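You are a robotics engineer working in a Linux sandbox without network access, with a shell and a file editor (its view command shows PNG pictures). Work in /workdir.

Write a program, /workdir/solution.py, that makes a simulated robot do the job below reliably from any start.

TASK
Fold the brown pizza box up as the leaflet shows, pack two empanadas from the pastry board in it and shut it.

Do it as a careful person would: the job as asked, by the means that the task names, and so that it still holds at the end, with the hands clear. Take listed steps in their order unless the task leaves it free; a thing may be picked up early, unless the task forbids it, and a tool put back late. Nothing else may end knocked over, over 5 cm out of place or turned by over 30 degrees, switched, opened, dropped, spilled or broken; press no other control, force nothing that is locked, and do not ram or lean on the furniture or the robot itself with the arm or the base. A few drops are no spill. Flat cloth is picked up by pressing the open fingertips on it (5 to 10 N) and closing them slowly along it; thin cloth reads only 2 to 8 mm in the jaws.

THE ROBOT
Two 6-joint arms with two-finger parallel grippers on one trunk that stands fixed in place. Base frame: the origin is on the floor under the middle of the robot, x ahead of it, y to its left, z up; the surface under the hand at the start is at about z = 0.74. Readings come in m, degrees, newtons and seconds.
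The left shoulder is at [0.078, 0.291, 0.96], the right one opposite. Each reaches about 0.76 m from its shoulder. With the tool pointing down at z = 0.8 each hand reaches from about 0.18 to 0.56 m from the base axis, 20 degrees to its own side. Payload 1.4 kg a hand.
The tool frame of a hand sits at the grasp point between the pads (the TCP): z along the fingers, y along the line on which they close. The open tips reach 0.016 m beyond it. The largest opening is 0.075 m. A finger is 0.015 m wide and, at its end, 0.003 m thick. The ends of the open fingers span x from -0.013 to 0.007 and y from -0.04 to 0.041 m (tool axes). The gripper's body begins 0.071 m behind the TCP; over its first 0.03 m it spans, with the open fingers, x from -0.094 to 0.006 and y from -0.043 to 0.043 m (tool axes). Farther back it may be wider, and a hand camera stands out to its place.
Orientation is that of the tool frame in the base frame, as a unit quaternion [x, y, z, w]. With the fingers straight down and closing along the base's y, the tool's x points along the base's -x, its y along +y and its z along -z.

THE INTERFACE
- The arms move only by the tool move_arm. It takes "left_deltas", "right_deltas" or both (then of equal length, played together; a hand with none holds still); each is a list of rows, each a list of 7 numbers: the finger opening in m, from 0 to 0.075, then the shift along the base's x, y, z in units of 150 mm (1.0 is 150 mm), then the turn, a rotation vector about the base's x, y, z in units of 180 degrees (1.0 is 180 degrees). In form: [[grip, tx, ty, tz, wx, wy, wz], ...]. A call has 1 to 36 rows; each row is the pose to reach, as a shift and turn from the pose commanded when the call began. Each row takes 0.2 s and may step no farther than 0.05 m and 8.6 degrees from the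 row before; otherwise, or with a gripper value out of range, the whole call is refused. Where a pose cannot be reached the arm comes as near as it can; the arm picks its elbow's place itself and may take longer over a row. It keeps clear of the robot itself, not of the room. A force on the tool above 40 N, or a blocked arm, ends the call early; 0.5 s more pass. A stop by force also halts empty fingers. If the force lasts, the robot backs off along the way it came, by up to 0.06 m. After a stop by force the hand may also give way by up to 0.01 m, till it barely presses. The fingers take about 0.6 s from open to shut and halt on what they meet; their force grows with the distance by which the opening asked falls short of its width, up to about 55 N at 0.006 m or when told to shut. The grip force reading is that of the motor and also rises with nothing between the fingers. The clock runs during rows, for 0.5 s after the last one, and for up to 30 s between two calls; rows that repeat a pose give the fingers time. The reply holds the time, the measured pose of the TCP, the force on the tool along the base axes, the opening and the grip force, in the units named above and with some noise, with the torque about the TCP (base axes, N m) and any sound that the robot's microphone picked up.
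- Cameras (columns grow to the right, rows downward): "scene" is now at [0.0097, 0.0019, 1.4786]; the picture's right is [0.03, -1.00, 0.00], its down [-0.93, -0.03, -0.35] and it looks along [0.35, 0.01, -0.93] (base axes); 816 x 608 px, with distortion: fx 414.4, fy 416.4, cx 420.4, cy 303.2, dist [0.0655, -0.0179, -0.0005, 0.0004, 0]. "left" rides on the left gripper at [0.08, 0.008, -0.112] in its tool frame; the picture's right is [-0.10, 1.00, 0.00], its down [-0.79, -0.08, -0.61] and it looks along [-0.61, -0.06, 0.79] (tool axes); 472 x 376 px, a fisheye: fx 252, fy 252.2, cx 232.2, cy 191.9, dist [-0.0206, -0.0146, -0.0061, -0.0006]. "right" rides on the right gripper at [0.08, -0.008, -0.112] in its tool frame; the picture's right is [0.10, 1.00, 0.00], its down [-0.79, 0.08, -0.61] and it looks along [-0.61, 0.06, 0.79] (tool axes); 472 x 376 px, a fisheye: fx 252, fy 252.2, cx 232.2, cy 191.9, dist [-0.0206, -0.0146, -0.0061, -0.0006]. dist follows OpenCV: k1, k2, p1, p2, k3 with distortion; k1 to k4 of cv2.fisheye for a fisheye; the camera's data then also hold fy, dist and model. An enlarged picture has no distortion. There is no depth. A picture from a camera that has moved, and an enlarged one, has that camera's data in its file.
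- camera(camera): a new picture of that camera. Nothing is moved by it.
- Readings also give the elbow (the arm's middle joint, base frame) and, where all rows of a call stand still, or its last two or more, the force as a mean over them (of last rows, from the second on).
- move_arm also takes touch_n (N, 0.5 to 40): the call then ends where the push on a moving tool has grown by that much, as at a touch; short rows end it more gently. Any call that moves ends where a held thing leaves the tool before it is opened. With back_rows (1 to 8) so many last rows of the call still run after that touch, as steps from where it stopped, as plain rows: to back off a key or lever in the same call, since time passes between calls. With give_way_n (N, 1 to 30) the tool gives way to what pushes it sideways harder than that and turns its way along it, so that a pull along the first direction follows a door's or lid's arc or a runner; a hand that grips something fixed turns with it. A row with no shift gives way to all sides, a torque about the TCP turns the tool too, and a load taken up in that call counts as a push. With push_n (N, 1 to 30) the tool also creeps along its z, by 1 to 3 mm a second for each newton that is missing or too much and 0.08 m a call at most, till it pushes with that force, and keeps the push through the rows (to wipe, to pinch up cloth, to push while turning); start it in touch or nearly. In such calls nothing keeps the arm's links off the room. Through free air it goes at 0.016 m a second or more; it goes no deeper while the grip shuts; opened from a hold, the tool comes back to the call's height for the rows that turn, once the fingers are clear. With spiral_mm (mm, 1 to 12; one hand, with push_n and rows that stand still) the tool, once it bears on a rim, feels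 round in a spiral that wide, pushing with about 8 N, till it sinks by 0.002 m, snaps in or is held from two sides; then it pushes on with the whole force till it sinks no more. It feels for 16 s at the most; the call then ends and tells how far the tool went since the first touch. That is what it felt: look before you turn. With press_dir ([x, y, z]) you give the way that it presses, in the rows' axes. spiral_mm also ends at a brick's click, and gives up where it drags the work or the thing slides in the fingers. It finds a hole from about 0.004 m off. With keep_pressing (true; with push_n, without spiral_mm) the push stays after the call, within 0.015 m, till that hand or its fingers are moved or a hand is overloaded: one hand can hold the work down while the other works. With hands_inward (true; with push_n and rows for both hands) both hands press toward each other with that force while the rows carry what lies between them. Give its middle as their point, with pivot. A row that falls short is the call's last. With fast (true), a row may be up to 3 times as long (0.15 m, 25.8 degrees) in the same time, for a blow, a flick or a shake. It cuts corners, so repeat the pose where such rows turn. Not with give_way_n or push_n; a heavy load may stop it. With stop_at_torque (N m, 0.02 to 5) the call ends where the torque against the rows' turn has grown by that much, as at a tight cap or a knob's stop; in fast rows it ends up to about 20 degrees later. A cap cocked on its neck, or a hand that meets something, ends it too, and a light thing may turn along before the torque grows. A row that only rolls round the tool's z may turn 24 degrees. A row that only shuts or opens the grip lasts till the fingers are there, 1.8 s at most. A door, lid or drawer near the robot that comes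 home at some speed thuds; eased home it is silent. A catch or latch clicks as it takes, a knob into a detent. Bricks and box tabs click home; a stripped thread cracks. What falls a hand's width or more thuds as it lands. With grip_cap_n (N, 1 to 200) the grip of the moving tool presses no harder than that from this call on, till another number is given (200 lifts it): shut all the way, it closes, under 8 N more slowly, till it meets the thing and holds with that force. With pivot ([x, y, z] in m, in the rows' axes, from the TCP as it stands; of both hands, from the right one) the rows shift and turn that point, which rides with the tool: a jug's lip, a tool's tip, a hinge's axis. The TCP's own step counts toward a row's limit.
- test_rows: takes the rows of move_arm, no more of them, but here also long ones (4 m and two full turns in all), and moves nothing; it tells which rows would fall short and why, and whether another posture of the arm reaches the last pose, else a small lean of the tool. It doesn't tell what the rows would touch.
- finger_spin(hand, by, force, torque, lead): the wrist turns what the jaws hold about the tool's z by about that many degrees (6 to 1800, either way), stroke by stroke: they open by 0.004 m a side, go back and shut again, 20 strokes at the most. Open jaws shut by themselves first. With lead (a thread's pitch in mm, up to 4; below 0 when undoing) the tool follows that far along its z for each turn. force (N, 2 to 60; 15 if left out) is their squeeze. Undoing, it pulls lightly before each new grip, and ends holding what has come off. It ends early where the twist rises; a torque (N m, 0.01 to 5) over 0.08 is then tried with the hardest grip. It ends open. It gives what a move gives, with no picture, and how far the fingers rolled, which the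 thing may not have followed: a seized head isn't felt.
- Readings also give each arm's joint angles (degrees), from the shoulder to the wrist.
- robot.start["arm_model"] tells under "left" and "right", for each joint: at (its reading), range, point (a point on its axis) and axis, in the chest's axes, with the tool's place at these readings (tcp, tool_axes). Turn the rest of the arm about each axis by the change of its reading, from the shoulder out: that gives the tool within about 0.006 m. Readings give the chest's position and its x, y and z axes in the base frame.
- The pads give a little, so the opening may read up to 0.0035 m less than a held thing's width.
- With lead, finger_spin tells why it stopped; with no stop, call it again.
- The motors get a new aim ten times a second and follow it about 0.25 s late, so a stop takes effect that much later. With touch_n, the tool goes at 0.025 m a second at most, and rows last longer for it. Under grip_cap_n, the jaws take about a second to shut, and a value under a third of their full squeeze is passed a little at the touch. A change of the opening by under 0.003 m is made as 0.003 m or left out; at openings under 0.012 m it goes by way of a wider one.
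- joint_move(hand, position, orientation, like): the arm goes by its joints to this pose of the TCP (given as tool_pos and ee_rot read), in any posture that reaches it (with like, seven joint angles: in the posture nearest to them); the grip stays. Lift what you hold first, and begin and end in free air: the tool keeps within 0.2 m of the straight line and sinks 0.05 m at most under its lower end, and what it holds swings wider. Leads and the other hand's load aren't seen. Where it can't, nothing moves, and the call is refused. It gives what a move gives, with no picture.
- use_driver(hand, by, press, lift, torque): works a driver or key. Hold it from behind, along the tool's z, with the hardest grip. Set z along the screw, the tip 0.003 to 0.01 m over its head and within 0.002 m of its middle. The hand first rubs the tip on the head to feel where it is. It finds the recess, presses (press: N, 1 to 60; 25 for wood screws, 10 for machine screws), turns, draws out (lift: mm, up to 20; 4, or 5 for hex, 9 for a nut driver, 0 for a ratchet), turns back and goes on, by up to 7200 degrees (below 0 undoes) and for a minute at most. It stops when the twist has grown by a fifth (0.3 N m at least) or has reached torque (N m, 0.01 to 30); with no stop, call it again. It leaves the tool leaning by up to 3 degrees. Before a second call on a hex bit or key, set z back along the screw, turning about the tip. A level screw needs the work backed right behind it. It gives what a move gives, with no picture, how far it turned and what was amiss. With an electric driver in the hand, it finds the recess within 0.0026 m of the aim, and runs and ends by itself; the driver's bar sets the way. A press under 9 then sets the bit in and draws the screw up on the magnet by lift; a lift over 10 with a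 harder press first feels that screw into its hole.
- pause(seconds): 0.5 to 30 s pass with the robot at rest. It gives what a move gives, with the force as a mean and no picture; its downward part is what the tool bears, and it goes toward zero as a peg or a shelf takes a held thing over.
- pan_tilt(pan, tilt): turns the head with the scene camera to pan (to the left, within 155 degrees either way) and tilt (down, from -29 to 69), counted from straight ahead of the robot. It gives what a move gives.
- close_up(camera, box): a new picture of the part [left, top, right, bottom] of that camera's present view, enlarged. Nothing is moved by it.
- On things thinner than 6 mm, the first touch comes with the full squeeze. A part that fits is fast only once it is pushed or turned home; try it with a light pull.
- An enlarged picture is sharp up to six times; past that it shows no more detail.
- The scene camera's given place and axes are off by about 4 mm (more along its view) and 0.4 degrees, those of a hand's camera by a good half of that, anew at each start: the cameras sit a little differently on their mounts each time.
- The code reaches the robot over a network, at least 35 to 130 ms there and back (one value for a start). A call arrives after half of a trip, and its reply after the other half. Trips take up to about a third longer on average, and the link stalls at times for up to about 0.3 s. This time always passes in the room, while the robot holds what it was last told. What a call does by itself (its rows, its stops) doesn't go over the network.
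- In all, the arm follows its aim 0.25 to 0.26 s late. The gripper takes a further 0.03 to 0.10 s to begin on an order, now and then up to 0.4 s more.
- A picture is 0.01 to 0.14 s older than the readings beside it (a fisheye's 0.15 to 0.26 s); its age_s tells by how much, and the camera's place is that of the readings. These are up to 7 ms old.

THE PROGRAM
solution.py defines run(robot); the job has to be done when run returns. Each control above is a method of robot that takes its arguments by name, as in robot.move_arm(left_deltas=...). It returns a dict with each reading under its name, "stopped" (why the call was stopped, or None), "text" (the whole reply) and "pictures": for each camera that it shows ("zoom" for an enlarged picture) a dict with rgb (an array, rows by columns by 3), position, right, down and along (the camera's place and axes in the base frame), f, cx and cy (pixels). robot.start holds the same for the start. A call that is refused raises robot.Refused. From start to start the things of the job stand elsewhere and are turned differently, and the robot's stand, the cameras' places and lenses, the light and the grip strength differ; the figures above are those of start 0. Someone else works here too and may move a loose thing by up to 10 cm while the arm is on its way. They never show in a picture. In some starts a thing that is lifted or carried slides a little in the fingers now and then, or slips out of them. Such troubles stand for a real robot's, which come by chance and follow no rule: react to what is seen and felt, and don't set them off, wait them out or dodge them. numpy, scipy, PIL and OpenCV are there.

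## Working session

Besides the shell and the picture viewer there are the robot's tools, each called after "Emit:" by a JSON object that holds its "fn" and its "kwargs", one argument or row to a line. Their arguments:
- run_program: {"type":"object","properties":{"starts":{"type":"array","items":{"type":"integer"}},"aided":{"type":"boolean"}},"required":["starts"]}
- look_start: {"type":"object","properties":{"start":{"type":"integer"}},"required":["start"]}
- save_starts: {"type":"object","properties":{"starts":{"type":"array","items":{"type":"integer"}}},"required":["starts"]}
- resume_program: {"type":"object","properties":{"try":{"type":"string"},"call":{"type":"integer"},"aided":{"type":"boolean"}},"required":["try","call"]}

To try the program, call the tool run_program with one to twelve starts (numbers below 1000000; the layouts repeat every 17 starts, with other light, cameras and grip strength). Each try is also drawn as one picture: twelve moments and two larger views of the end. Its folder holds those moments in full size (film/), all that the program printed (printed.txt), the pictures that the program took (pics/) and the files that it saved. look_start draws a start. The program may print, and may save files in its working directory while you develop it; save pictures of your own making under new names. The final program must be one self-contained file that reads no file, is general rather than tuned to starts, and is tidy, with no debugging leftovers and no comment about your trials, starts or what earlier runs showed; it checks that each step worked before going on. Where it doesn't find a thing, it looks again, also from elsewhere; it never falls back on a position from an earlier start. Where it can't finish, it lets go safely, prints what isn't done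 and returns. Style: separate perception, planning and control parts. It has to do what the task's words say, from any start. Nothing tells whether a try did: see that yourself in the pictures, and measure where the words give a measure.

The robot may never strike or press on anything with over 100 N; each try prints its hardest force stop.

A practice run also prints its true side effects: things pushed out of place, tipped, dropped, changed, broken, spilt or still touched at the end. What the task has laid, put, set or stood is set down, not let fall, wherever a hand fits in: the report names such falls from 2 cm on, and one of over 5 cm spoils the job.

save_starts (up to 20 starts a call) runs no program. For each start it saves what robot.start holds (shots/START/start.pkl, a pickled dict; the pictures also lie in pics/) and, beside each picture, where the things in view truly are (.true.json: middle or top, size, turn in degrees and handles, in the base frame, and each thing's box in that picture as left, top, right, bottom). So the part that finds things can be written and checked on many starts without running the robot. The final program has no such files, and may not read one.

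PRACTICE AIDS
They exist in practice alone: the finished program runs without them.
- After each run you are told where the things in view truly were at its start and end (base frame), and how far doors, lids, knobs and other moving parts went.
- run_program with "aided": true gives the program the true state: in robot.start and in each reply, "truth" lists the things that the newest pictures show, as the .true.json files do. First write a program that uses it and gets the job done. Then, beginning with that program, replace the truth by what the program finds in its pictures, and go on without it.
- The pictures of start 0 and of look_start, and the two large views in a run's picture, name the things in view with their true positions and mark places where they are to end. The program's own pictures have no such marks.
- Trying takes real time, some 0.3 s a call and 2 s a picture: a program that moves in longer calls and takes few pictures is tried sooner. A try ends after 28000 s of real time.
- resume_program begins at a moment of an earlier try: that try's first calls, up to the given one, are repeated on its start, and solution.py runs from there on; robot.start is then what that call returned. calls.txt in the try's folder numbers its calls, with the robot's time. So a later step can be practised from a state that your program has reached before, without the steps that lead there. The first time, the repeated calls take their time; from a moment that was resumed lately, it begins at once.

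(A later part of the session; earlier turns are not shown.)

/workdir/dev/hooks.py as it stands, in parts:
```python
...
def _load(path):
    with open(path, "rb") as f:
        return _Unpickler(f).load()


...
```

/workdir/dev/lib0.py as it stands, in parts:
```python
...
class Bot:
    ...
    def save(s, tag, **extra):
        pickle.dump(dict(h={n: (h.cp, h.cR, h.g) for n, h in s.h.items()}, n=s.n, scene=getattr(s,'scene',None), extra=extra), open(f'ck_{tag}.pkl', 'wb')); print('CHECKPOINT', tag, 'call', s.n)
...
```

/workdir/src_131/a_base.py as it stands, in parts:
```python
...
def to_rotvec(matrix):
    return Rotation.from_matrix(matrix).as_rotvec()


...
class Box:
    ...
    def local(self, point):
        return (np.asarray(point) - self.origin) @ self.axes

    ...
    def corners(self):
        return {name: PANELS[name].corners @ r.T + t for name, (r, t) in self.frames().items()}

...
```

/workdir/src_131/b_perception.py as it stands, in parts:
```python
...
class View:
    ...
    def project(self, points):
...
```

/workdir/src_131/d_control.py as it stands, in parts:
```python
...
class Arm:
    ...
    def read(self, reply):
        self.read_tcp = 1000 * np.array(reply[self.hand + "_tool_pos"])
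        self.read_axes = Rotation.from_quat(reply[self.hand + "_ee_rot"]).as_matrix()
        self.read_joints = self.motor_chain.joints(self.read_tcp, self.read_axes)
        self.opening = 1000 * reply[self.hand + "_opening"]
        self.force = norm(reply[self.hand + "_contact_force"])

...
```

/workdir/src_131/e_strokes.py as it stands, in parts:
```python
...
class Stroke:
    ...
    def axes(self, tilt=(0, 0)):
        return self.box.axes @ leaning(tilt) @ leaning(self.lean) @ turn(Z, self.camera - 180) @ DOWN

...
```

```bash
cd /workdir && grep -h "GLANCE\|PIN\|lost" runs/134_start225/log.txt runs/136_start225/log.txt | cut -c1-120; grep -n "def box_from_hand" -A28 src/d_eyes.py; grep offsets runs/130_start208/log.txt | cut -c1-130
```

```text
265 324s PIN left [0. 0. 0.]
266 316s PIN right [-0.5 -0.2 -0.3]
272 322s GLANCE LEFT [347.8  80.2   2.6]  err[-4.2  0.2 -0.4]
289 337s GLANCE LEFT [346.3  84.    2.4]  err[-5.7  4.  -0.6]
311 352s GLANCE LEFT [352.4  83.    2.6]  err[ 0.4  3.  -0.4]
328 365s GLANCE RIGHT [355.2  88.2   2.7]  err[ 3.2  8.2 -0.3]
341 392s GLANCE LEFT [345.6  87.5   3. ]  err[-6.4  7.5  0. ]
356 410s GLANCE LEFT [346.3  85.    4.6]  err[-5.7  2.  -0.4]
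361 417s GLANCE RIGHT [351.8  99.3   5.1]  err[-0.2 16.3  0.1]
372 433s GLANCE LEFT [348.8  86.8   4.9]  err[-3.2  3.8 -0.1]
377 440s GLANCE RIGHT [352.4  92.3   4.5]  err[ 0.4  9.3 -0.5]
265 324s PIN left [0. 0. 0.]
266 316s PIN right [-0.5 -0.2 -0.3]
276 330s GLANCE LEFT [347.8  80.5   2.4]  err[-3.2 -1.5 -2.6]
281 337s lost ((0.9986953118204749), (0.7819315347993652)) [-3.  24.  -0.2]
292 353s GLANCE LEFT [346.5  82.8   2.7]  err[-4.5  0.8 -2.3]
297 360s lost ((0.9981353785533352), (0.7546127910372474)) [-4.  31.5  0. ]
96:    def box_from_hand(self, hand, box, outcomes, loaded):
97-        view = self.hand(hand, loaded)
98-        match = BoxMatch(view, box)
99-        note_view(self, hand, view, box, outcomes[0].ranges, {})
100-        fitted = likeliest(match, box, outcomes)
101-        if match.agreement(fitted)[0] < 0.85 or box.way_to(fitted) > 22:
102-            note("lost", match.agreement(fitted), fitted.place - box.place)
103-            raise Setback("the box is not where it was")
104-        return fitted
105-
106-    def sight_hand(self, hand, box):
107-        """One sighting for `Arm.calibrate`, or none if too little of the blank's outline is found."""
108-        arm, view = self.bot.arms[hand], self.hand(hand)
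109-        note_view(self, "sight " + hand, view, box)
110-        aimed = aim_at_blank(view, box, self.table_edges[0])
111-        *motion, agreeing = sight_blank(aimed, box, self.table_edges[0])
112-        seen, (rotation, shift) = aimed.moved(*motion), arm.camera_motion()
113-        turned = seen.axes.T @ view.axes
114-        note("sighting", hand, agreeing, np.degrees(to_rotvec(turned)), seen.origin - view.origin)
115-        tcp = seen.origin + turned @ (rotation @ arm.read_tcp + shift - view.origin)
116-        return [(arm.joints - arm.offsets, tcp, turned @ rotation @ arm.read_axes)] if agreeing > 60 else []
117-
118-    def table(self, box):
119-        """The empanadas, and the map of all that stands around the box."""
120-        self.drawings = []
121-        view = self.scene()
122-        note_view(self, "whole", view, box, {}, {})
123-        found = find_empanadas(view, box.origin[2] + BOARD_HEIGHT)
124-        surroundings = Surroundings(view, box, found, *self.table_edges)
64 79s left offsets [-0.7 -1.7  1.1  0.3  3.2  1. ] mount [-3.8 -2.5  1.7] foot [ 6.8  5.7 -2.5] misfits [1.7 2.3 2.6 3.  2.  2.1 
69 85s left offsets [-0.8 -1.7  1.1  0.3  3.2  1. ] mount [-3.8 -2.4  2.2] foot [ 6.7  5.8 -1.9] misfits [1.7 2.3 2.7 3.  2.  2.1 
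76 93s left offsets [-0.8 -1.9  0.9  0.7  3.2  1.1] mount [-3.7 -2.4  2.6] foot [ 6.7  5.9 -3.1] misfits [1.7 2.  2.8 3.1 2.  2.1 
116 134s right offsets [-0.1 -1.2 -0.4 -1.9 -1.3  3.1] mount [2.4 0.1 1.5] foot [-11.2  14.6  -1. ] misfits [1.5 1.3 1.9 3.  2.  1
121 141s right offsets [-0.1 -1.2 -0.2 -2.  -1.3  3.1] mount [2.3 0.2 0.6] foot [-11.   14.9  -1.7] misfits [1.4 1.3 1.9 3.  1.9 1
128 149s right offsets [-0.1 -1.2 -0.2 -2.  -1.3  3.1] mount [2.3 0.2 0.5] foot [-11.   14.9  -1.6] misfits [1.4 1.3 1.9 3.  1.9 1
```

```bash
cd /workdir && cat > /tmp/g4.py <<'E'
exec(open('/workdir/dev/env.py').read())
from PIL import Image
ims=[]
for run,n in (('134',328),('134',361),('134',377),('136',281),('136',297)):
    d=_load(f'/workdir/runs/{run}_start225/views/{n}.pkl'); v=d['view']; im=cv2.imdecode(v.rgb,1).copy(); b=d['box']
    print(run,n,b.place,b.local(v.origin),np.degrees(to_rotvec(v.axes@b.axes)))
    for c in b.corners().values():
        p=v.project(np.vstack([np.linspace(c[i],c[(i+1)%len(c)],10) for i in range(len(c))]))[:,:2]; cv2.polylines(im,[p.astype('i4')],True,(0,255,0),1)
    ims.append(im)
Image.fromarray(np.hstack(ims[1:])).save('/workdir/pics/s.png')
E
python3 /tmp/g4.py
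```

```text
134 328 [354.   77.8   2.8] [-136.  -145.9  178.8] [ -8.5 158.7  80.4]
134 361 [354.3  80.    5.1] [-143.1 -141.6  146.2] [  11.2 -144.3  -98.6]
134 377 [354.3  80.    5.1] [-130.2 -170.2  146.9] [ -9.6 147.7 101.2]
136 281 [354.   78.    2.8] [-145.1 -118.3  177. ] [  10.9 -156.9  -79.3]
136 297 [354.   77.8   2.8] [-143.5 -142.6  146.7] [  11.2 -144.4  -98.5]
```

View /workdir/pics/s.png

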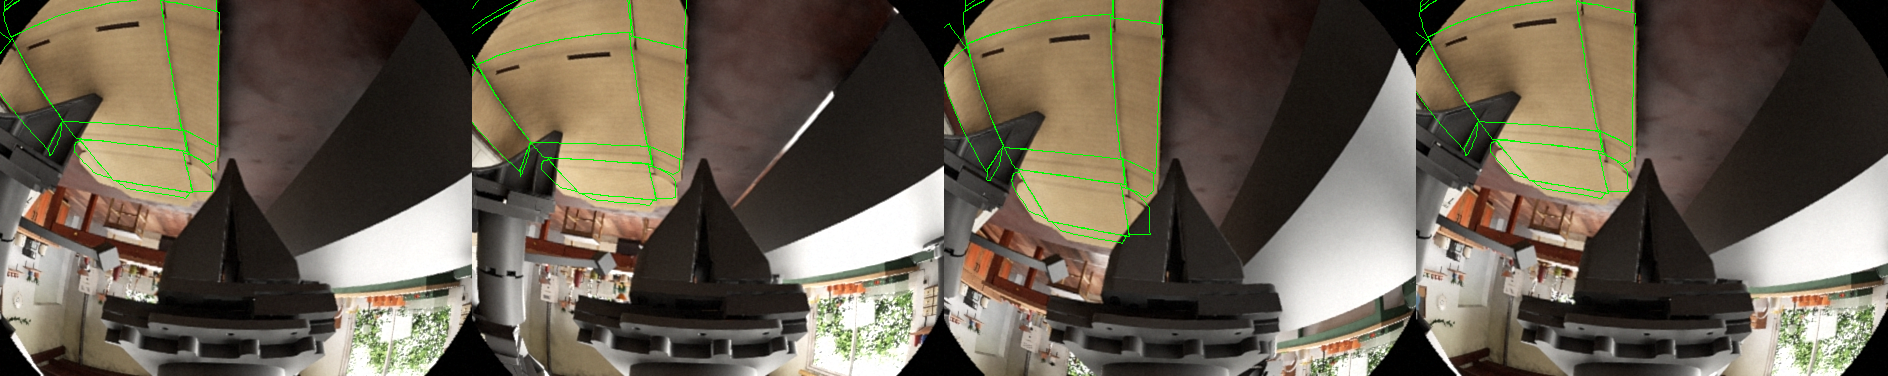

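Emit:
{"fn": "run_program", "kwargs": {
  "starts": [234,235,236,237,238,239,240,241,242,243,244,245]
}}

```text
start 234: the program ran to its end; ended at 1135 s after 935 calls; force stops 0; side effects: none; picture: runs/137_start234/film.png
truly, at the start (base frame, m): brown pizza box middle [0.474, 0.149, 0.741], turned 20.0 degrees; empanada middle [0.456, -0.146, 0.769], turned -73.0 degrees; brown pizza box inside top [0.473, 0.15, 0.743], turned 20.0 degrees; empanada middle [0.372, -0.183, 0.769], turned -61.0 degrees; brown pizza box lid flap middle [0.38, 0.412, 0.741], turned to 0.0 degrees (shut 90.0, open 0.0); pastry board middle [0.414, -0.164, 0.747], turned -66.0 degrees; brown pizza box lid middle [0.41, 0.329, 0.741], turned to 0.0 degrees (shut 90.0, open 0.0); brown pizza box left lid wing middle [0.321, 0.3, 0.741], turned to 0.0 degrees (shut 90.0, open 0.0); brown pizza box left front ear middle [0.41, 0.02, 0.741], turned to -0.0 degrees (shut 90.0, open 0.0); brown pizza box right lid wing middle [0.497, 0.363, 0.741], turned to 0.0 degrees (shut 90.0, open 0.0); brown pizza box left side middle [0.377, 0.114, 0.741], turned to 0.0 degrees (shut 90.0, open 0.0); brown pizza box inner wall middle [0.523, 0.01, 0.741], turned to 0.0 degrees (shut 90.0, open 0.0); brown pizza box wall top middle [0.515, 0.033, 0.741], turned to -0.0 degrees (shut 90.0, open 0.0); brown pizza box front wall middle [0.507, 0.056, 0.741], turned to -0.0 degrees (shut 90.0, open 0.0); new sieve middle [0.46, -0.41, 0.786], turned -90.0 degrees; brown pizza box back wall middle [0.441, 0.241, 0.741], turned to -0.0 degrees (shut 90.0, open 0.0)
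truly, at the end (base frame, m): brown pizza box middle [0.398, 0.108, 0.741], turned -9.0 degrees; brown pizza box inside top [0.399, 0.11, 0.743], turned -9.0 degrees; ring nut middle [0.36, -0.44, 0.75], turned 180.0 degrees; new sieve middle [0.46, -0.41, 0.786], turned -90.0 degrees; brown pizza box left back ear middle [0.353, 0.189, 0.763], turned to 89.4 degrees (shut 90.0, open 0.0); brown pizza box back wall middle [0.41, 0.185, 0.763], turned to 87.5 degrees (shut 90.0, open 0.0); rusty sieve middle [0.57, -0.33, 0.786], turned -90.0 degrees; brown pizza box left lid wing middle [0.323, 0.124, 0.765], turned to 89.2 degrees (shut 90.0, open 0.0); brown pizza box left side middle [0.318, 0.12, 0.763], turned to 89.6 degrees (shut 90.0, open 0.0); brown pizza box right back ear middle [0.466, 0.172, 0.763], turned to 89.3 degrees (shut 90.0, open 0.0); pastry board middle [0.414, -0.164, 0.747], turned -66.0 degrees; brown pizza box lid middle [0.399, 0.115, 0.781], turned to 95.1 degrees (shut 90.0, open 0.0); scrap tray middle [0.46, -0.75, 0.755], turned -90.0 degrees
truly, parts that move: brown pizza box lid flap turns from 90 (shut) to 0 (open) degrees: 0 at the start, 0 to 108.7 on the way, 84.5 at the end; brown pizza box lid turns from 90 (shut) to 0 (open) degrees: 0 at the start, -0.8 to 95.1 on the way, 95.1 at the end; brown pizza box left lid wing turns from 90 (shut) to 0 (open) degrees: 0 at the start, 0 to 172 on the way, 89.2 at the end; brown pizza box left front ear turns from 90 (shut) to 0 (open) degrees: -0 at the start, -41.3 to 171.8 on the way, 89.5 at the end; brown pizza box right lid wing turns from 90 (shut) to 0 (open) degrees: 0 at the start, 0 to 162.2 on the way, 88.9 at the end; brown pizza box left side turns from 90 (shut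) to 0 (open) degrees: 0 at the start, 0 to 150.7 on the way, 89.6 at the end; brown pizza box inner wall turns from 90 (shut) to 0 (open) degrees: 0 at the start, 0 to 109.7 on the way, 96.5 at the end; brown pizza box wall top turns from 90 (shut) to 0 (open) degrees: -0 at the start, -0.1 to 97.8 on the way, 82.4 at the end

start 235: the program ran to its end; ended at 1223 s after 987 calls; force stops 1, the hardest at 40 N; side effects: none; picture: runs/137_start235/film.png
truly, at the start (base frame, m): brown pizza box middle [0.478, 0.168, 0.741], turned -5.0 degrees; empanada middle [0.427, -0.139, 0.769], turned 91.0 degrees; brown pizza box inside top [0.478, 0.17, 0.743], turned -5.0 degrees; empanada middle [0.519, -0.126, 0.769], turned 103.0 degrees; ring nut middle [0.41, -0.49, 0.75], turned 180.0 degrees; new sieve middle [0.51, -0.46, 0.786], turned -90.0 degrees; brown pizza box left lid wing middle [0.403, 0.37, 0.741], turned to 0.0 degrees (shut 90.0, open 0.0); brown pizza box left back ear middle [0.384, 0.275, 0.741], turned to 0.0 degrees (shut 90.0, open 0.0); brown pizza box lid flap middle [0.503, 0.447, 0.741], turned to 0.0 degrees (shut 90.0, open 0.0); rusty sieve middle [0.62, -0.38, 0.786], turned -90.0 degrees; brown pizza box lid middle [0.495, 0.359, 0.741], turned to 0.0 degrees (shut 90.0, open 0.0); brown pizza box back wall middle [0.487, 0.266, 0.741], turned to -0.0 degrees (shut 90.0, open 0.0); scrap tray middle [0.51, -0.8, 0.755], turned -90.0 degrees; brown pizza box left side middle [0.375, 0.178, 0.741], turned to 0.0 degrees (shut 90.0, open 0.0); brown pizza box right lid wing middle [0.588, 0.353, 0.741], turned to 0.0 degrees (shut 90.0, open 0.0)
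truly, at the end (base frame, m): brown pizza box middle [0.442, 0.083, 0.741], turned -8.0 degrees; brown pizza box inside top [0.443, 0.085, 0.743], turned -8.0 degrees; ring nut middle [0.41, -0.49, 0.75], turned 180.0 degrees; new sieve middle [0.51, -0.46, 0.786], turned -90.0 degrees; brown pizza box left back ear middle [0.396, 0.164, 0.763], turned to 89.4 degrees (shut 90.0, open 0.0); brown pizza box back wall middle [0.454, 0.16, 0.763], turned to 87.4 degrees (shut 90.0, open 0.0); rusty sieve middle [0.62, -0.38, 0.786], turned -90.0 degrees; brown pizza box left lid wing middle [0.367, 0.099, 0.765], turned to 90.0 degrees (shut 90.0, open 0.0); brown pizza box left side middle [0.362, 0.095, 0.763], turned to 89.6 degrees (shut 90.0, open 0.0); brown pizza box right back ear middle [0.51, 0.147, 0.763], turned to 89.3 degrees (shut 90.0, open 0.0)
truly, parts that move: brown pizza box left lid wing turns from 90 (shut) to 0 (open) degrees: 0 at the start, 0 to 172 on the way, 90 at the end; brown pizza box left back ear turns from 90 (shut) to 0 (open) degrees: 0 at the start, -74.1 to 172 on the way, 89.4 at the end; brown pizza box lid flap turns from 90 (shut) to 0 (open) degrees: 0 at the start, 0 to 108.6 on the way, 84.2 at the end; brown pizza box lid turns from 90 (shut) to 0 (open) degrees: 0 at the start, -0.2 to 95.2 on the way, 95.2 at the end; brown pizza box back wall turns from 90 (shut) to 0 (open) degrees: -0 at the start, -0.3 to 90.6 on the way, 87.4 at the end; brown pizza box left side turns from 90 (shut) to 0 (open) degrees: 0 at the start, 0 to 159.9 on the way, 89.6 at the end; brown pizza box right lid wing turns from 90 (shut) to 0 (open) degrees: 0 at the start, 0 to 172 on the way, 89.4 at the end; brown pizza box right back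 ear turns from 90 (shut) to 0 (open) degrees: 0 at the start, -56.5 to 172 on the way, 89.3 at the end

start 236: the program ran to its end; ended at 1369 s after 1085 calls; force stops 0; side effects: none; picture: runs/137_start236/film.png
truly, at the start (base frame, m): brown pizza box middle [0.442, 0.24, 0.741], turned 3.0 degrees; empanada middle [0.508, -0.105, 0.769], turned -30.0 degrees; brown pizza box inside top [0.442, 0.241, 0.743], turned 3.0 degrees; empanada middle [0.562, -0.028, 0.769], turned -42.0 degrees; brown pizza box left side middle [0.339, 0.234, 0.741], turned to 0.0 degrees (shut 90.0, open 0.0); brown pizza box left front ear middle [0.344, 0.134, 0.741], turned to -0.0 degrees (shut 90.0, open 0.0); ring nut middle [0.36, -0.39, 0.75], turned 180.0 degrees; new sieve middle [0.46, -0.36, 0.786], turned -90.0 degrees; brown pizza box front wall middle [0.447, 0.141, 0.741], turned to -0.0 degrees (shut 90.0, open 0.0); brown pizza box wall top middle [0.448, 0.117, 0.741], turned to -0.0 degrees (shut 90.0, open 0.0); brown pizza box inner wall middle [0.45, 0.092, 0.741], turned to 0.0 degrees (shut 90.0, open 0.0); brown pizza box left back ear middle [0.335, 0.332, 0.741], turned to 0.0 degrees (shut 90.0, open 0.0); brown pizza box back wall middle [0.437, 0.338, 0.741], turned to -0.0 degrees (shut 90.0, open 0.0); brown pizza box right front ear middle [0.55, 0.144, 0.741], turned to -0.0 degrees (shut 90.0, open 0.0); brown pizza box right side middle [0.545, 0.245, 0.741], turned to 0.0 degrees (shut 90.0, open 0.0); scrap tray middle [0.46, -0.7, 0.755], turned -90.0 degrees
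truly, at the end (base frame, m): brown pizza box middle [0.405, 0.115, 0.741], turned -8.0 degrees; empanada middle [0.435, 0.113, 0.758], turned 77.0 degrees; brown pizza box inside top [0.405, 0.116, 0.743], turned -8.0 degrees; empanada middle [0.373, 0.128, 0.758], turned -97.0 degrees; ring nut middle [0.36, -0.39, 0.75], turned 180.0 degrees; new sieve middle [0.46, -0.36, 0.786], turned -90.0 degrees; brown pizza box left back ear middle [0.357, 0.195, 0.763], turned to 90.4 degrees (shut 90.0, open 0.0); brown pizza box back wall middle [0.415, 0.191, 0.763], turned to 88.0 degrees (shut 90.0, open 0.0); brown pizza box left lid wing middle [0.329, 0.129, 0.765], turned to 90.1 degrees (shut 90.0, open 0.0); brown pizza box left side middle [0.324, 0.125, 0.763], turned to 89.6 degrees (shut 90.0, open 0.0); scrap tray middle [0.46, -0.7, 0.755], turned -90.0 degrees; rusty sieve middle [0.57, -0.28, 0.786], turned -90.0 degrees; brown pizza box right back ear middle [0.471, 0.18, 0.763], turned to 89.4 degrees (shut 90.0, open 0.0); brown pizza box lid middle [0.405, 0.121, 0.781], turned to 94.7 degrees (shut 90.0, open 0.0)
truly, parts that move: brown pizza box left side turns from 90 (shut) to 0 (open) degrees: 0 at the start, 0 to 158 on the way, 89.6 at the end; brown pizza box left front ear turns from 90 (shut) to 0 (open) degrees: -0 at the start, -65.7 to 170.2 on the way, 89.5 at the end; brown pizza box front wall turns from 90 (shut) to 0 (open) degrees: -0 at the start, -0 to 90.8 on the way, 89.3 at the end; brown pizza box wall top turns from 90 (shut) to 0 (open) degrees: -0 at the start, -0.1 to 97.7 on the way, 87.8 at the end; brown pizza box inner wall turns from 90 (shut) to 0 (open) degrees: 0 at the start, 0 to 109.1 on the way, 91.2 at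 the end; brown pizza box left back ear turns from 90 (shut) to 0 (open) degrees: 0 at the start, -65.6 to 172 on the way, 90.4 at the end; brown pizza box back wall turns from 90 (shut) to 0 (open) degrees: -0 at the start, -0.1 to 91.1 on the way, 88 at the end; brown pizza box right front ear turns from 90 (shut) to 0 (open) degrees: -0 at the start, -71.1 to 171.6 on the way, 89.6 at the end

start 237: the program ran to its end; ended at 1293 s after 1004 calls; force stops 1, the hardest at 40 N; side effects: none; picture: runs/137_start237/film.png
truly, at the start (base frame, m): brown pizza box middle [0.387, 0.152, 0.741], turned -6.0 degrees; empanada middle [0.333, -0.188, 0.769], turned 117.0 degrees; brown pizza box inside top [0.387, 0.153, 0.743], turned -6.0 degrees; empanada middle [0.41, -0.136, 0.769], turned 129.0 degrees; pastry board middle [0.372, -0.162, 0.747], turned 124.0 degrees; brown pizza box inner wall middle [0.372, 0.005, 0.741], turned to 0.0 degrees (shut 90.0, open 0.0); brown pizza box wall top middle [0.374, 0.029, 0.741], turned to -0.0 degrees (shut 90.0, open 0.0); brown pizza box left side middle [0.285, 0.163, 0.741], turned to 0.0 degrees (shut 90.0, open 0.0); brown pizza box front wall middle [0.377, 0.054, 0.741], turned to -0.0 degrees (shut 90.0, open 0.0); brown pizza box left front ear middle [0.274, 0.063, 0.741], turned to -0.0 degrees (shut 90.0, open 0.0); brown pizza box left back ear middle [0.295, 0.26, 0.741], turned to 0.0 degrees (shut 90.0, open 0.0); brown pizza box back wall middle [0.398, 0.249, 0.741], turned to -0.0 degrees (shut 90.0, open 0.0); brown pizza box right front ear middle [0.479, 0.041, 0.741], turned to -0.0 degrees (shut 90.0, open 0.0); rusty sieve middle [0.47, -0.38, 0.786], turned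 -90.0 degrees; brown pizza box right side middle [0.49, 0.141, 0.741], turned to 0.0 degrees (shut 90.0, open 0.0); brown pizza box left lid wing middle [0.315, 0.354, 0.741], turned to 0.0 degrees (shut 90.0, open 0.0)
truly, at the end (base frame, m): brown pizza box middle [0.366, 0.145, 0.741], turned -5.0 degrees; brown pizza box inside top [0.366, 0.147, 0.743], turned -5.0 degrees; new sieve middle [0.36, -0.46, 0.786], turned -90.0 degrees; ring nut middle [0.26, -0.49, 0.75], turned 180.0 degrees; rusty sieve middle [0.47, -0.38, 0.786], turned -90.0 degrees; brown pizza box left back ear middle [0.316, 0.224, 0.763], turned to 89.4 degrees (shut 90.0, open 0.0); brown pizza box back wall middle [0.373, 0.223, 0.763], turned to 87.4 degrees (shut 90.0, open 0.0); brown pizza box right back ear middle [0.43, 0.213, 0.763], turned to 89.3 degrees (shut 90.0, open 0.0); brown pizza box left lid wing middle [0.29, 0.157, 0.765], turned to 90.3 degrees (shut 90.0, open 0.0); brown pizza box left side middle [0.285, 0.153, 0.763], turned to 90.1 degrees (shut 90.0, open 0.0); brown pizza box lid middle [0.367, 0.152, 0.781], turned to 95.3 degrees (shut 90.0, open 0.0); pastry board middle [0.372, -0.162, 0.747], turned 124.0 degrees; brown pizza box right lid wing middle [0.443, 0.143, 0.765], turned to 92.5 degrees (shut 90.0, open 0.0); brown pizza box right side middle [0.448, 0.138, 0.763], turned to 89.6 degrees (shut 90.0, open 0.0); brown pizza box left front ear middle [0.305, 0.077, 0.763], turned to 89.6 degrees (shut 90.0, open 0.0); scrap tray middle [0.36, -0.8, 0.755], turned -90.0 degrees
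truly, parts that move: brown pizza box inner wall turns from 90 (shut) to 0 (open) degrees: 0 at the start, 0 to 109 on the way, 97.3 at the end; brown pizza box wall top turns from 90 (shut) to 0 (open) degrees: -0 at the start, -0.1 to 97.4 on the way, 81.9 at the end; brown pizza box left side turns from 90 (shut) to 0 (open) degrees: 0 at the start, 0 to 160.3 on the way, 90.1 at the end; brown pizza box front wall turns from 90 (shut) to 0 (open) degrees: -0 at the start, -0.3 to 92.2 on the way, 89.4 at the end; brown pizza box left front ear turns from 90 (shut) to 0 (open) degrees: -0 at the start, -76.6 to 170.8 on the way, 89.6 at the end; brown pizza box left back ear turns from 90 (shut) to 0 (open) degrees: 0 at the start, -76.6 to 171.8 on the way, 89.4 at the end; brown pizza box back wall turns from 90 (shut) to 0 (open) degrees: -0 at the start, -0.1 to 90.6 on the way, 87.4 at the end; brown pizza box right front ear turns from 90 (shut) to 0 (open) degrees: -0 at the start, -37.8 to 172 on the way, 89.5 at the end

start 238: the program ran to its end; ended at 1439 s after 1053 calls; force stops 0; side effects: none; picture: runs/137_start238/film.png
truly, at the start (base frame, m): brown pizza box middle [0.261, 0.141, 0.741], turned -39.0 degrees; empanada middle [0.296, -0.126, 0.769], turned -121.0 degrees; brown pizza box inside top [0.262, 0.142, 0.743], turned -39.0 degrees; empanada middle [0.372, -0.18, 0.769], turned -133.0 degrees; brown pizza box right side middle [0.342, 0.076, 0.741], turned to 0.0 degrees (shut 90.0, open 0.0); brown pizza box back wall middle [0.323, 0.217, 0.741], turned to -0.0 degrees (shut 90.0, open 0.0); brown pizza box right back ear middle [0.403, 0.152, 0.741], turned to 0.0 degrees (shut 90.0, open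 0.0); brown pizza box front wall middle [0.2, 0.064, 0.741], turned to -0.0 degrees (shut 90.0, open 0.0); brown pizza box right front ear middle [0.279, -0.002, 0.741], turned to -0.0 degrees (shut 90.0, open 0.0); brown pizza box wall top middle [0.184, 0.045, 0.741], turned to 0.0 degrees (shut 90.0, open 0.0); brown pizza box left side middle [0.181, 0.205, 0.741], turned to 0.0 degrees (shut 90.0, open 0.0); pastry board middle [0.334, -0.153, 0.747], turned -126.0 degrees; brown pizza box left back ear middle [0.242, 0.281, 0.741], turned to 0.0 degrees (shut 90.0, open 0.0); brown pizza box inner wall middle [0.169, 0.026, 0.741], turned to 0.0 degrees (shut 90.0, open 0.0); brown pizza box lid middle [0.381, 0.29, 0.741], turned to 0.0 degrees (shut 90.0, open 0.0); brown pizza box right lid wing middle [0.456, 0.233, 0.741], turned to 0.0 degrees (shut 90.0, open 0.0)
truly, at the end (base frame, m): brown pizza box middle [0.368, 0.074, 0.741], turned -10.0 degrees; brown pizza box inside top [0.369, 0.075, 0.743], turned -10.0 degrees; new sieve middle [0.31, -0.41, 0.786], turned -90.0 degrees; ring nut middle [0.21, -0.44, 0.75], turned 180.0 degrees; rusty sieve middle [0.42, -0.33, 0.786], turned -90.0 degrees; brown pizza box left back ear middle [0.325, 0.155, 0.763], turned to 90.6 degrees (shut 90.0, open 0.0); pastry board middle [0.334, -0.153, 0.747], turned -126.0 degrees; brown pizza box back wall middle [0.382, 0.15, 0.763], turned to 87.9 degrees (shut 90.0, open 0.0); scrap tray middle [0.31, -0.75, 0.755], turned -90.0 degrees; brown pizza box left lid wing middle [0.294, 0.092, 0.765], turned to 91.1 degrees (shut 90.0, open 0.0); brown pizza box right back ear middle [0.438, 0.136, 0.763], turned to 90.5 degrees (shut 90.0, open 0.0); brown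 pizza box left side middle [0.288, 0.088, 0.763], turned to 89.6 degrees (shut 90.0, open 0.0); brown pizza box lid middle [0.37, 0.08, 0.781], turned to 94.8 degrees (shut 90.0, open 0.0); leaflet middle [0.658, -0.398, 0.873], turned -84.0 degrees
truly, parts that move: brown pizza box right side turns from 90 (shut) to 0 (open) degrees: 0 at the start, 0 to 142.8 on the way, 89.6 at the end; brown pizza box back wall turns from 90 (shut) to 0 (open) degrees: -0 at the start, -0.5 to 90.6 on the way, 87.9 at the end; brown pizza box right back ear turns from 90 (shut) to 0 (open) degrees: 0 at the start, -18.4 to 166.7 on the way, 90.5 at the end; brown pizza box front wall turns from 90 (shut) to 0 (open) degrees: -0 at the start, -0.3 to 91.1 on the way, 89.4 at the end; brown pizza box right front ear turns from 90 (shut) to 0 (open) degrees: -0 at the start, -18.4 to 169.7 on the way, 89.5 at the end; brown pizza box wall top turns from 90 (shut) to 0 (open) degrees: 0 at the start, -0.3 to 97.5 on the way, 82.3 at the end; brown pizza box left side turns from 90 (shut) to 0 (open) degrees: 0 at the start, 0 to 150.3 on the way, 89.6 at the end; brown pizza box left back ear turns from 90 (shut) to 0 (open) degrees: 0 at the start, -40 to 172 on the way, 90.6 at the end

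start 239: the program ran to its end; ended at 1239 s after 994 calls; force stops 0; side effects: none; picture: runs/137_start239/film.png
truly, at the start (base frame, m): brown pizza box middle [0.357, 0.154, 0.741], turned 29.0 degrees; empanada middle [0.447, -0.182, 0.769], turned 130.0 degrees; brown pizza box inside top [0.356, 0.156, 0.743], turned 29.0 degrees; empanada middle [0.511, -0.114, 0.769], turned 142.0 degrees; new sieve middle [0.41, -0.46, 0.786], turned -90.0 degrees; ring nut middle [0.31, -0.49, 0.75], turned 180.0 degrees; brown pizza box back wall middle [0.309, 0.24, 0.741], turned to -0.0 degrees (shut 90.0, open 0.0); brown pizza box left back ear middle [0.22, 0.19, 0.741], turned to 0.0 degrees (shut 90.0, open 0.0); brown pizza box left side middle [0.267, 0.104, 0.741], turned to 0.0 degrees (shut 90.0, open 0.0); brown pizza box lid middle [0.264, 0.322, 0.741], turned to -0.0 degrees (shut 90.0, open 0.0); brown pizza box left lid wing middle [0.181, 0.279, 0.741], turned to 0.0 degrees (shut 90.0, open 0.0); brown pizza box right back ear middle [0.4, 0.289, 0.741], turned to 0.0 degrees (shut 90.0, open 0.0); brown pizza box front wall middle [0.404, 0.068, 0.741], turned to -0.0 degrees (shut 90.0, open 0.0); brown pizza box right side middle [0.447, 0.204, 0.741], turned to 0.0 degrees (shut 90.0, open 0.0); brown pizza box left front ear middle [0.315, 0.017, 0.741], turned to -0.0 degrees (shut 90.0, open 0.0); rusty sieve middle [0.52, -0.38, 0.786], turned -90.0 degrees
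truly, at the end (base frame, m): brown pizza box middle [0.384, 0.086, 0.741], turned 2.0 degrees; brown pizza box inside top [0.384, 0.088, 0.743], turned 2.0 degrees; ring nut middle [0.31, -0.49, 0.75], turned 180.0 degrees; new sieve middle [0.41, -0.46, 0.786], turned -90.0 degrees; rusty sieve middle [0.52, -0.38, 0.786], turned -90.0 degrees; brown pizza box left back ear middle [0.324, 0.157, 0.763], turned to 89.3 degrees (shut 90.0, open 0.0); brown pizza box back wall middle [0.381, 0.164, 0.763], turned to 87.1 degrees (shut 90.0, open 0.0); brown pizza box right back ear middle [0.438, 0.162, 0.763], turned to 89.3 degrees (shut 90.0, open 0.0); brown pizza box left lid wing middle [0.307, 0.088, 0.767], turned to 91.0 degrees (shut 90.0, open 0.0); brown pizza box lid middle [0.383, 0.093, 0.783], turned to 94.0 degrees (shut 90.0, open 0.0); brown pizza box left side middle [0.302, 0.083, 0.763], turned to 89.9 degrees (shut 90.0, open 0.0); pastry board middle [0.479, -0.148, 0.747], turned 137.0 degrees; scrap tray middle [0.41, -0.8, 0.755], turned -90.0 degrees
truly, parts that move: brown pizza box back wall turns from 90 (shut) to 0 (open) degrees: -0 at the start, -0.3 to 90.6 on the way, 87.1 at the end; brown pizza box left back ear turns from 90 (shut) to 0 (open) degrees: 0 at the start, -76.2 to 170.4 on the way, 89.3 at the end; brown pizza box left side turns from 90 (shut) to 0 (open) degrees: 0 at the start, 0 to 160.3 on the way, 89.9 at the end; brown pizza box lid turns from 90 (shut) to 0 (open) degrees: -0 at the start, -3.5 to 94.4 on the way, 94 at the end; brown pizza box left lid wing turns from 90 (shut) to 0 (open) degrees: 0 at the start, 0 to 172 on the way, 91 at the end; brown pizza box right back ear turns from 90 (shut)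 to 0 (open) degrees: 0 at the start, -51.8 to 172 on the way, 89.3 at the end; brown pizza box front wall turns from 90 (shut) to 0 (open) degrees: -0 at the start, -0.1 to 91 on the way, 89.3 at the end; brown pizza box right side turns from 90 (shut) to 0 (open) degrees: 0 at the start, 0 to 153.5 on the way, 89.6 at the end

start 240: the program ran to its end; ended at 1251 s after 1056 calls; force stops 0; side effects: none; picture: runs/137_start240/film.png
truly, at the start (base frame, m): brown pizza box middle [0.512, -0.047, 0.741], turned 29.0 degrees; empanada middle [0.444, -0.356, 0.769], turned -159.0 degrees; brown pizza box inside top [0.511, -0.045, 0.743], turned 29.0 degrees; empanada middle [0.401, -0.274, 0.769], turned -147.0 degrees; pastry board middle [0.423, -0.315, 0.747], turned -152.0 degrees; brown pizza box left front ear middle [0.471, -0.185, 0.741], turned to -0.0 degrees (shut 90.0, open 0.0); new sieve middle [0.46, -0.51, 0.786], turned -90.0 degrees; rusty sieve middle [0.57, -0.43, 0.786], turned -90.0 degrees; brown pizza box left side middle [0.422, -0.097, 0.741], turned to 0.0 degrees (shut 90.0, open 0.0); brown pizza box lid flap middle [0.375, 0.197, 0.741], turned to 0.0 degrees (shut 90.0, open 0.0); ring nut middle [0.36, -0.54, 0.75], turned 180.0 degrees; brown pizza box inner wall middle [0.584, -0.175, 0.741], turned to 0.0 degrees (shut 90.0, open 0.0); brown pizza box wall top middle [0.572, -0.154, 0.741], turned to -0.0 degrees (shut 90.0, open 0.0); brown pizza box front wall middle [0.56, -0.132, 0.741], turned to -0.0 degrees (shut 90.0, open 0.0); brown pizza box left back ear middle [0.375, -0.012, 0.741], turned to 0.0 degrees (shut 90.0, open 0.0); brown pizza box lid middle [0.418, 0.12, 0.741],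 turned to 0.0 degrees (shut 90.0, open 0.0)
truly, at the end (base frame, m): brown pizza box middle [0.394, 0.072, 0.741], turned -9.0 degrees; brown pizza box inside top [0.395, 0.073, 0.743], turned -9.0 degrees; ring nut middle [0.36, -0.54, 0.75], turned 180.0 degrees; new sieve middle [0.46, -0.51, 0.786], turned -90.0 degrees; pastry board middle [0.423, -0.315, 0.747], turned -152.0 degrees; rusty sieve middle [0.57, -0.43, 0.786], turned -90.0 degrees; brown pizza box left back ear middle [0.349, 0.153, 0.763], turned to 89.3 degrees (shut 90.0, open 0.0); brown pizza box back wall middle [0.406, 0.148, 0.763], turned to 87.2 degrees (shut 90.0, open 0.0); brown pizza box left lid wing middle [0.319, 0.088, 0.765], turned to 90.0 degrees (shut 90.0, open 0.0); brown pizza box left side middle [0.314, 0.084, 0.763], turned to 89.7 degrees (shut 90.0, open 0.0); brown pizza box right back ear middle [0.462, 0.136, 0.763], turned to 89.4 degrees (shut 90.0, open 0.0); brown pizza box lid middle [0.396, 0.079, 0.781], turned to 95.4 degrees (shut 90.0, open 0.0)
truly, parts that move: brown pizza box left front ear turns from 90 (shut) to 0 (open) degrees: -0 at the start, -50.4 to 171.9 on the way, 89.5 at the end; brown pizza box left side turns from 90 (shut) to 0 (open) degrees: 0 at the start, 0 to 153.2 on the way, 89.7 at the end; brown pizza box lid flap turns from 90 (shut) to 0 (open) degrees: 0 at the start, 0 to 109.2 on the way, 84.2 at the end; brown pizza box inner wall turns from 90 (shut) to 0 (open) degrees: 0 at the start, 0 to 109.8 on the way, 96.4 at the end; brown pizza box wall top turns from 90 (shut) to 0 (open) degrees: -0 at the start, -0.2 to 97.8 on the way, 82.5 at the end; brown pizza box front wall turns from 90 (shut) to 0 (open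) degrees: -0 at the start, -0.1 to 90.7 on the way, 89.4 at the end; brown pizza box left back ear turns from 90 (shut) to 0 (open) degrees: 0 at the start, -50.3 to 172 on the way, 89.3 at the end; brown pizza box lid turns from 90 (shut) to 0 (open) degrees: 0 at the start, -0.4 to 95.4 on the way, 95.4 at the end

start 241: the program ran to its end; ended at 1249 s after 943 calls; force stops 0; side effects: none; picture: runs/137_start241/film.png
truly, at the start (base frame, m): brown pizza box middle [0.393, 0.173, 0.741], turned -12.0 degrees; empanada middle [0.413, -0.222, 0.769], turned -37.0 degrees; brown pizza box inside top [0.393, 0.175, 0.743], turned -12.0 degrees; empanada middle [0.475, -0.153, 0.769], turned -49.0 degrees; brown pizza box left front ear middle [0.272, 0.096, 0.741], turned to -0.0 degrees (shut 90.0, open 0.0); brown pizza box left side middle [0.292, 0.195, 0.741], turned to 0.0 degrees (shut 90.0, open 0.0); brown pizza box front wall middle [0.373, 0.077, 0.741], turned to -0.0 degrees (shut 90.0, open 0.0); brown pizza box wall top middle [0.368, 0.053, 0.741], turned to -0.0 degrees (shut 90.0, open 0.0); brown pizza box inner wall middle [0.363, 0.029, 0.741], turned to 0.0 degrees (shut 90.0, open 0.0); ring nut middle [0.31, -0.49, 0.75], turned 180.0 degrees; new sieve middle [0.41, -0.46, 0.786], turned -90.0 degrees; brown pizza box left back ear middle [0.313, 0.29, 0.741], turned to 0.0 degrees (shut 90.0, open 0.0); brown pizza box back wall middle [0.413, 0.27, 0.741], turned to -0.0 degrees (shut 90.0, open 0.0); brown pizza box right front ear middle [0.473, 0.054, 0.741], turned to -0.0 degrees (shut 90.0, open 0.0); brown pizza box right side middle [0.494, 0.152, 0.741], turned to 0.0 degrees (shut 90.0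, open 0.0); brown pizza box right back ear middle [0.514, 0.248, 0.741], turned to 0.0 degrees (shut 90.0, open 0.0)
truly, at the end (base frame, m): brown pizza box middle [0.394, 0.079, 0.741], turned 1.0 degrees; brown pizza box inside top [0.394, 0.08, 0.743], turned 1.0 degrees; ring nut middle [0.31, -0.49, 0.75], turned 180.0 degrees; new sieve middle [0.41, -0.46, 0.786], turned -90.0 degrees; rusty sieve middle [0.52, -0.38, 0.786], turned -90.0 degrees; brown pizza box left back ear middle [0.335, 0.151, 0.763], turned to 89.4 degrees (shut 90.0, open 0.0); brown pizza box back wall middle [0.392, 0.156, 0.763], turned to 87.2 degrees (shut 90.0, open 0.0); pastry board middle [0.444, -0.187, 0.747], turned -42.0 degrees; brown pizza box right back ear middle [0.449, 0.153, 0.763], turned to 89.4 degrees (shut 90.0, open 0.0); brown pizza box left lid wing middle [0.317, 0.082, 0.765], turned to 91.1 degrees (shut 90.0, open 0.0); brown pizza box left side middle [0.312, 0.077, 0.763], turned to 90.2 degrees (shut 90.0, open 0.0); brown pizza box lid middle [0.393, 0.086, 0.781], turned to 95.4 degrees (shut 90.0, open 0.0); scrap tray middle [0.41, -0.8, 0.755], turned -90.0 degrees
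truly, parts that move: brown pizza box left front ear turns from 90 (shut) to 0 (open) degrees: -0 at the start, -75.8 to 172 on the way, 89.6 at the end; brown pizza box left side turns from 90 (shut) to 0 (open) degrees: 0 at the start, 0 to 160.1 on the way, 90.2 at the end; brown pizza box front wall turns from 90 (shut) to 0 (open) degrees: -0 at the start, -0.1 to 91.2 on the way, 89.3 at the end; brown pizza box wall top turns from 90 (shut) to 0 (open) degrees: -0 at the start, -0.1 to 98 on the way, 85.3 at the end; brown pizza box inner wall turns from 90 (shut) to 0 (open) degrees: 0 at the start, 0 to 109.1 on the way, 94 at the end; brown pizza box left back ear turns from 90 (shut) to 0 (open) degrees: 0 at the start, -75.8 to 172 on the way, 89.4 at the end; brown pizza box back wall turns from 90 (shut) to 0 (open) degrees: -0 at the start, -0.1 to 90.6 on the way, 87.2 at the end; brown pizza box right front ear turns from 90 (shut) to 0 (open) degrees: -0 at the start, -73.2 to 170.8 on the way, 89.6 at the end

start 242: the program ran to its end; ended at 1265 s after 1049 calls; force stops 1, the hardest at 40 N; side effects: none; picture: runs/137_start242/film.png
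truly, at the start (base frame, m): brown pizza box middle [0.274, 0.017, 0.741], turned -13.0 degrees; empanada middle [0.252, -0.275, 0.769], turned -106.0 degrees; brown pizza box inside top [0.274, 0.019, 0.743], turned -13.0 degrees; empanada middle [0.339, -0.309, 0.769], turned -118.0 degrees; pastry board middle [0.295, -0.292, 0.747], turned -111.0 degrees; brown pizza box back wall middle [0.296, 0.113, 0.741], turned to -0.0 degrees (shut 90.0, open 0.0); brown pizza box left side middle [0.173, 0.04, 0.741], turned to 0.0 degrees (shut 90.0, open 0.0); brown pizza box right side middle [0.375, -0.006, 0.741], turned to 0.0 degrees (shut 90.0, open 0.0); brown pizza box left back ear middle [0.195, 0.135, 0.741], turned to 0.0 degrees (shut 90.0, open 0.0); brown pizza box front wall middle [0.252, -0.079, 0.741], turned to -0.0 degrees (shut 90.0, open 0.0); brown pizza box right back ear middle [0.396, 0.09, 0.741], turned to 0.0 degrees (shut 90.0, open 0.0); rusty sieve middle [0.42, -0.48, 0.786], turned -90.0 degrees; brown pizza box wall top middle [0.247, -0.103, 0.741], turned to -0.0 degrees (shut 90.0, open 0.0); brown pizza box left front ear middle [0.151, -0.058, 0.741], turned to -0.0 degrees (shut 90.0, open 0.0); brown pizza box lid middle [0.316, 0.204, 0.741], turned to 0.0 degrees (shut 90.0, open 0.0); brown pizza box right front ear middle [0.352, -0.104, 0.741], turned to -0.0 degrees (shut 90.0, open 0.0)
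truly, at the end (base frame, m): brown pizza box middle [0.404, 0.077, 0.741], turned 1.0 degrees; brown pizza box inside top [0.404, 0.079, 0.743], turned 1.0 degrees; new sieve middle [0.31, -0.56, 0.786], turned -90.0 degrees; rusty sieve middle [0.42, -0.48, 0.786], turned -90.0 degrees; ring nut middle [0.21, -0.59, 0.75], turned 180.0 degrees; pastry board middle [0.295, -0.292, 0.747], turned -111.0 degrees; brown pizza box left back ear middle [0.346, 0.15, 0.763], turned to 89.3 degrees (shut 90.0, open 0.0); brown pizza box back wall middle [0.403, 0.154, 0.763], turned to 87.3 degrees (shut 90.0, open 0.0); brown pizza box right back ear middle [0.46, 0.151, 0.763], turned to 89.4 degrees (shut 90.0, open 0.0); leaflet middle [0.658, -0.548, 0.873], turned -84.0 degrees; brown pizza box left lid wing middle [0.327, 0.081, 0.765], turned to 89.7 degrees (shut 90.0, open 0.0); brown pizza box left side middle [0.322, 0.076, 0.763], turned to 89.6 degrees (shut 90.0, open 0.0); brown pizza box lid middle [0.404, 0.084, 0.781], turned to 95.3 degrees (shut 90.0, open 0.0)
truly, parts that move: brown pizza box back wall turns from 90 (shut) to 0 (open) degrees: -0 at the start, -0.5 to 90.6 on the way, 87.3 at the end; brown pizza box left side turns from 90 (shut) to 0 (open) degrees: 0 at the start, 0 to 155.1 on the way, 89.6 at the end; brown pizza box right side turns from 90 (shut) to 0 (open) degrees: 0 at the start, 0 to 159.4 on the way, 90.1 at the end; brown pizza box left back ear turns from 90 (shut) to 0 (open) degrees: 0 at the start, -56.7 to 172 on the way, 89.3 at the end; brown pizza box front wall turns from 90 (shut) to 0 (open) degrees: -0 at the start, -0.1 to 91.2 on the way, 89.4 at the end; brown pizza box right back ear turns from 90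 (shut) to 0 (open) degrees: 0 at the start, -73.1 to 171.9 on the way, 89.4 at the end; brown pizza box wall top turns from 90 (shut) to 0 (open) degrees: -0 at the start, -0.1 to 97.8 on the way, 83.2 at the end; brown pizza box left front ear turns from 90 (shut) to 0 (open) degrees: -0 at the start, -56.8 to 152.5 on the way, 89.5 at the end

start 243: the program ran to its end; ended at 2125 s after 1610 calls; force stops 1, the hardest at 40 N; side effects: none; picture: runs/137_start243/film.png
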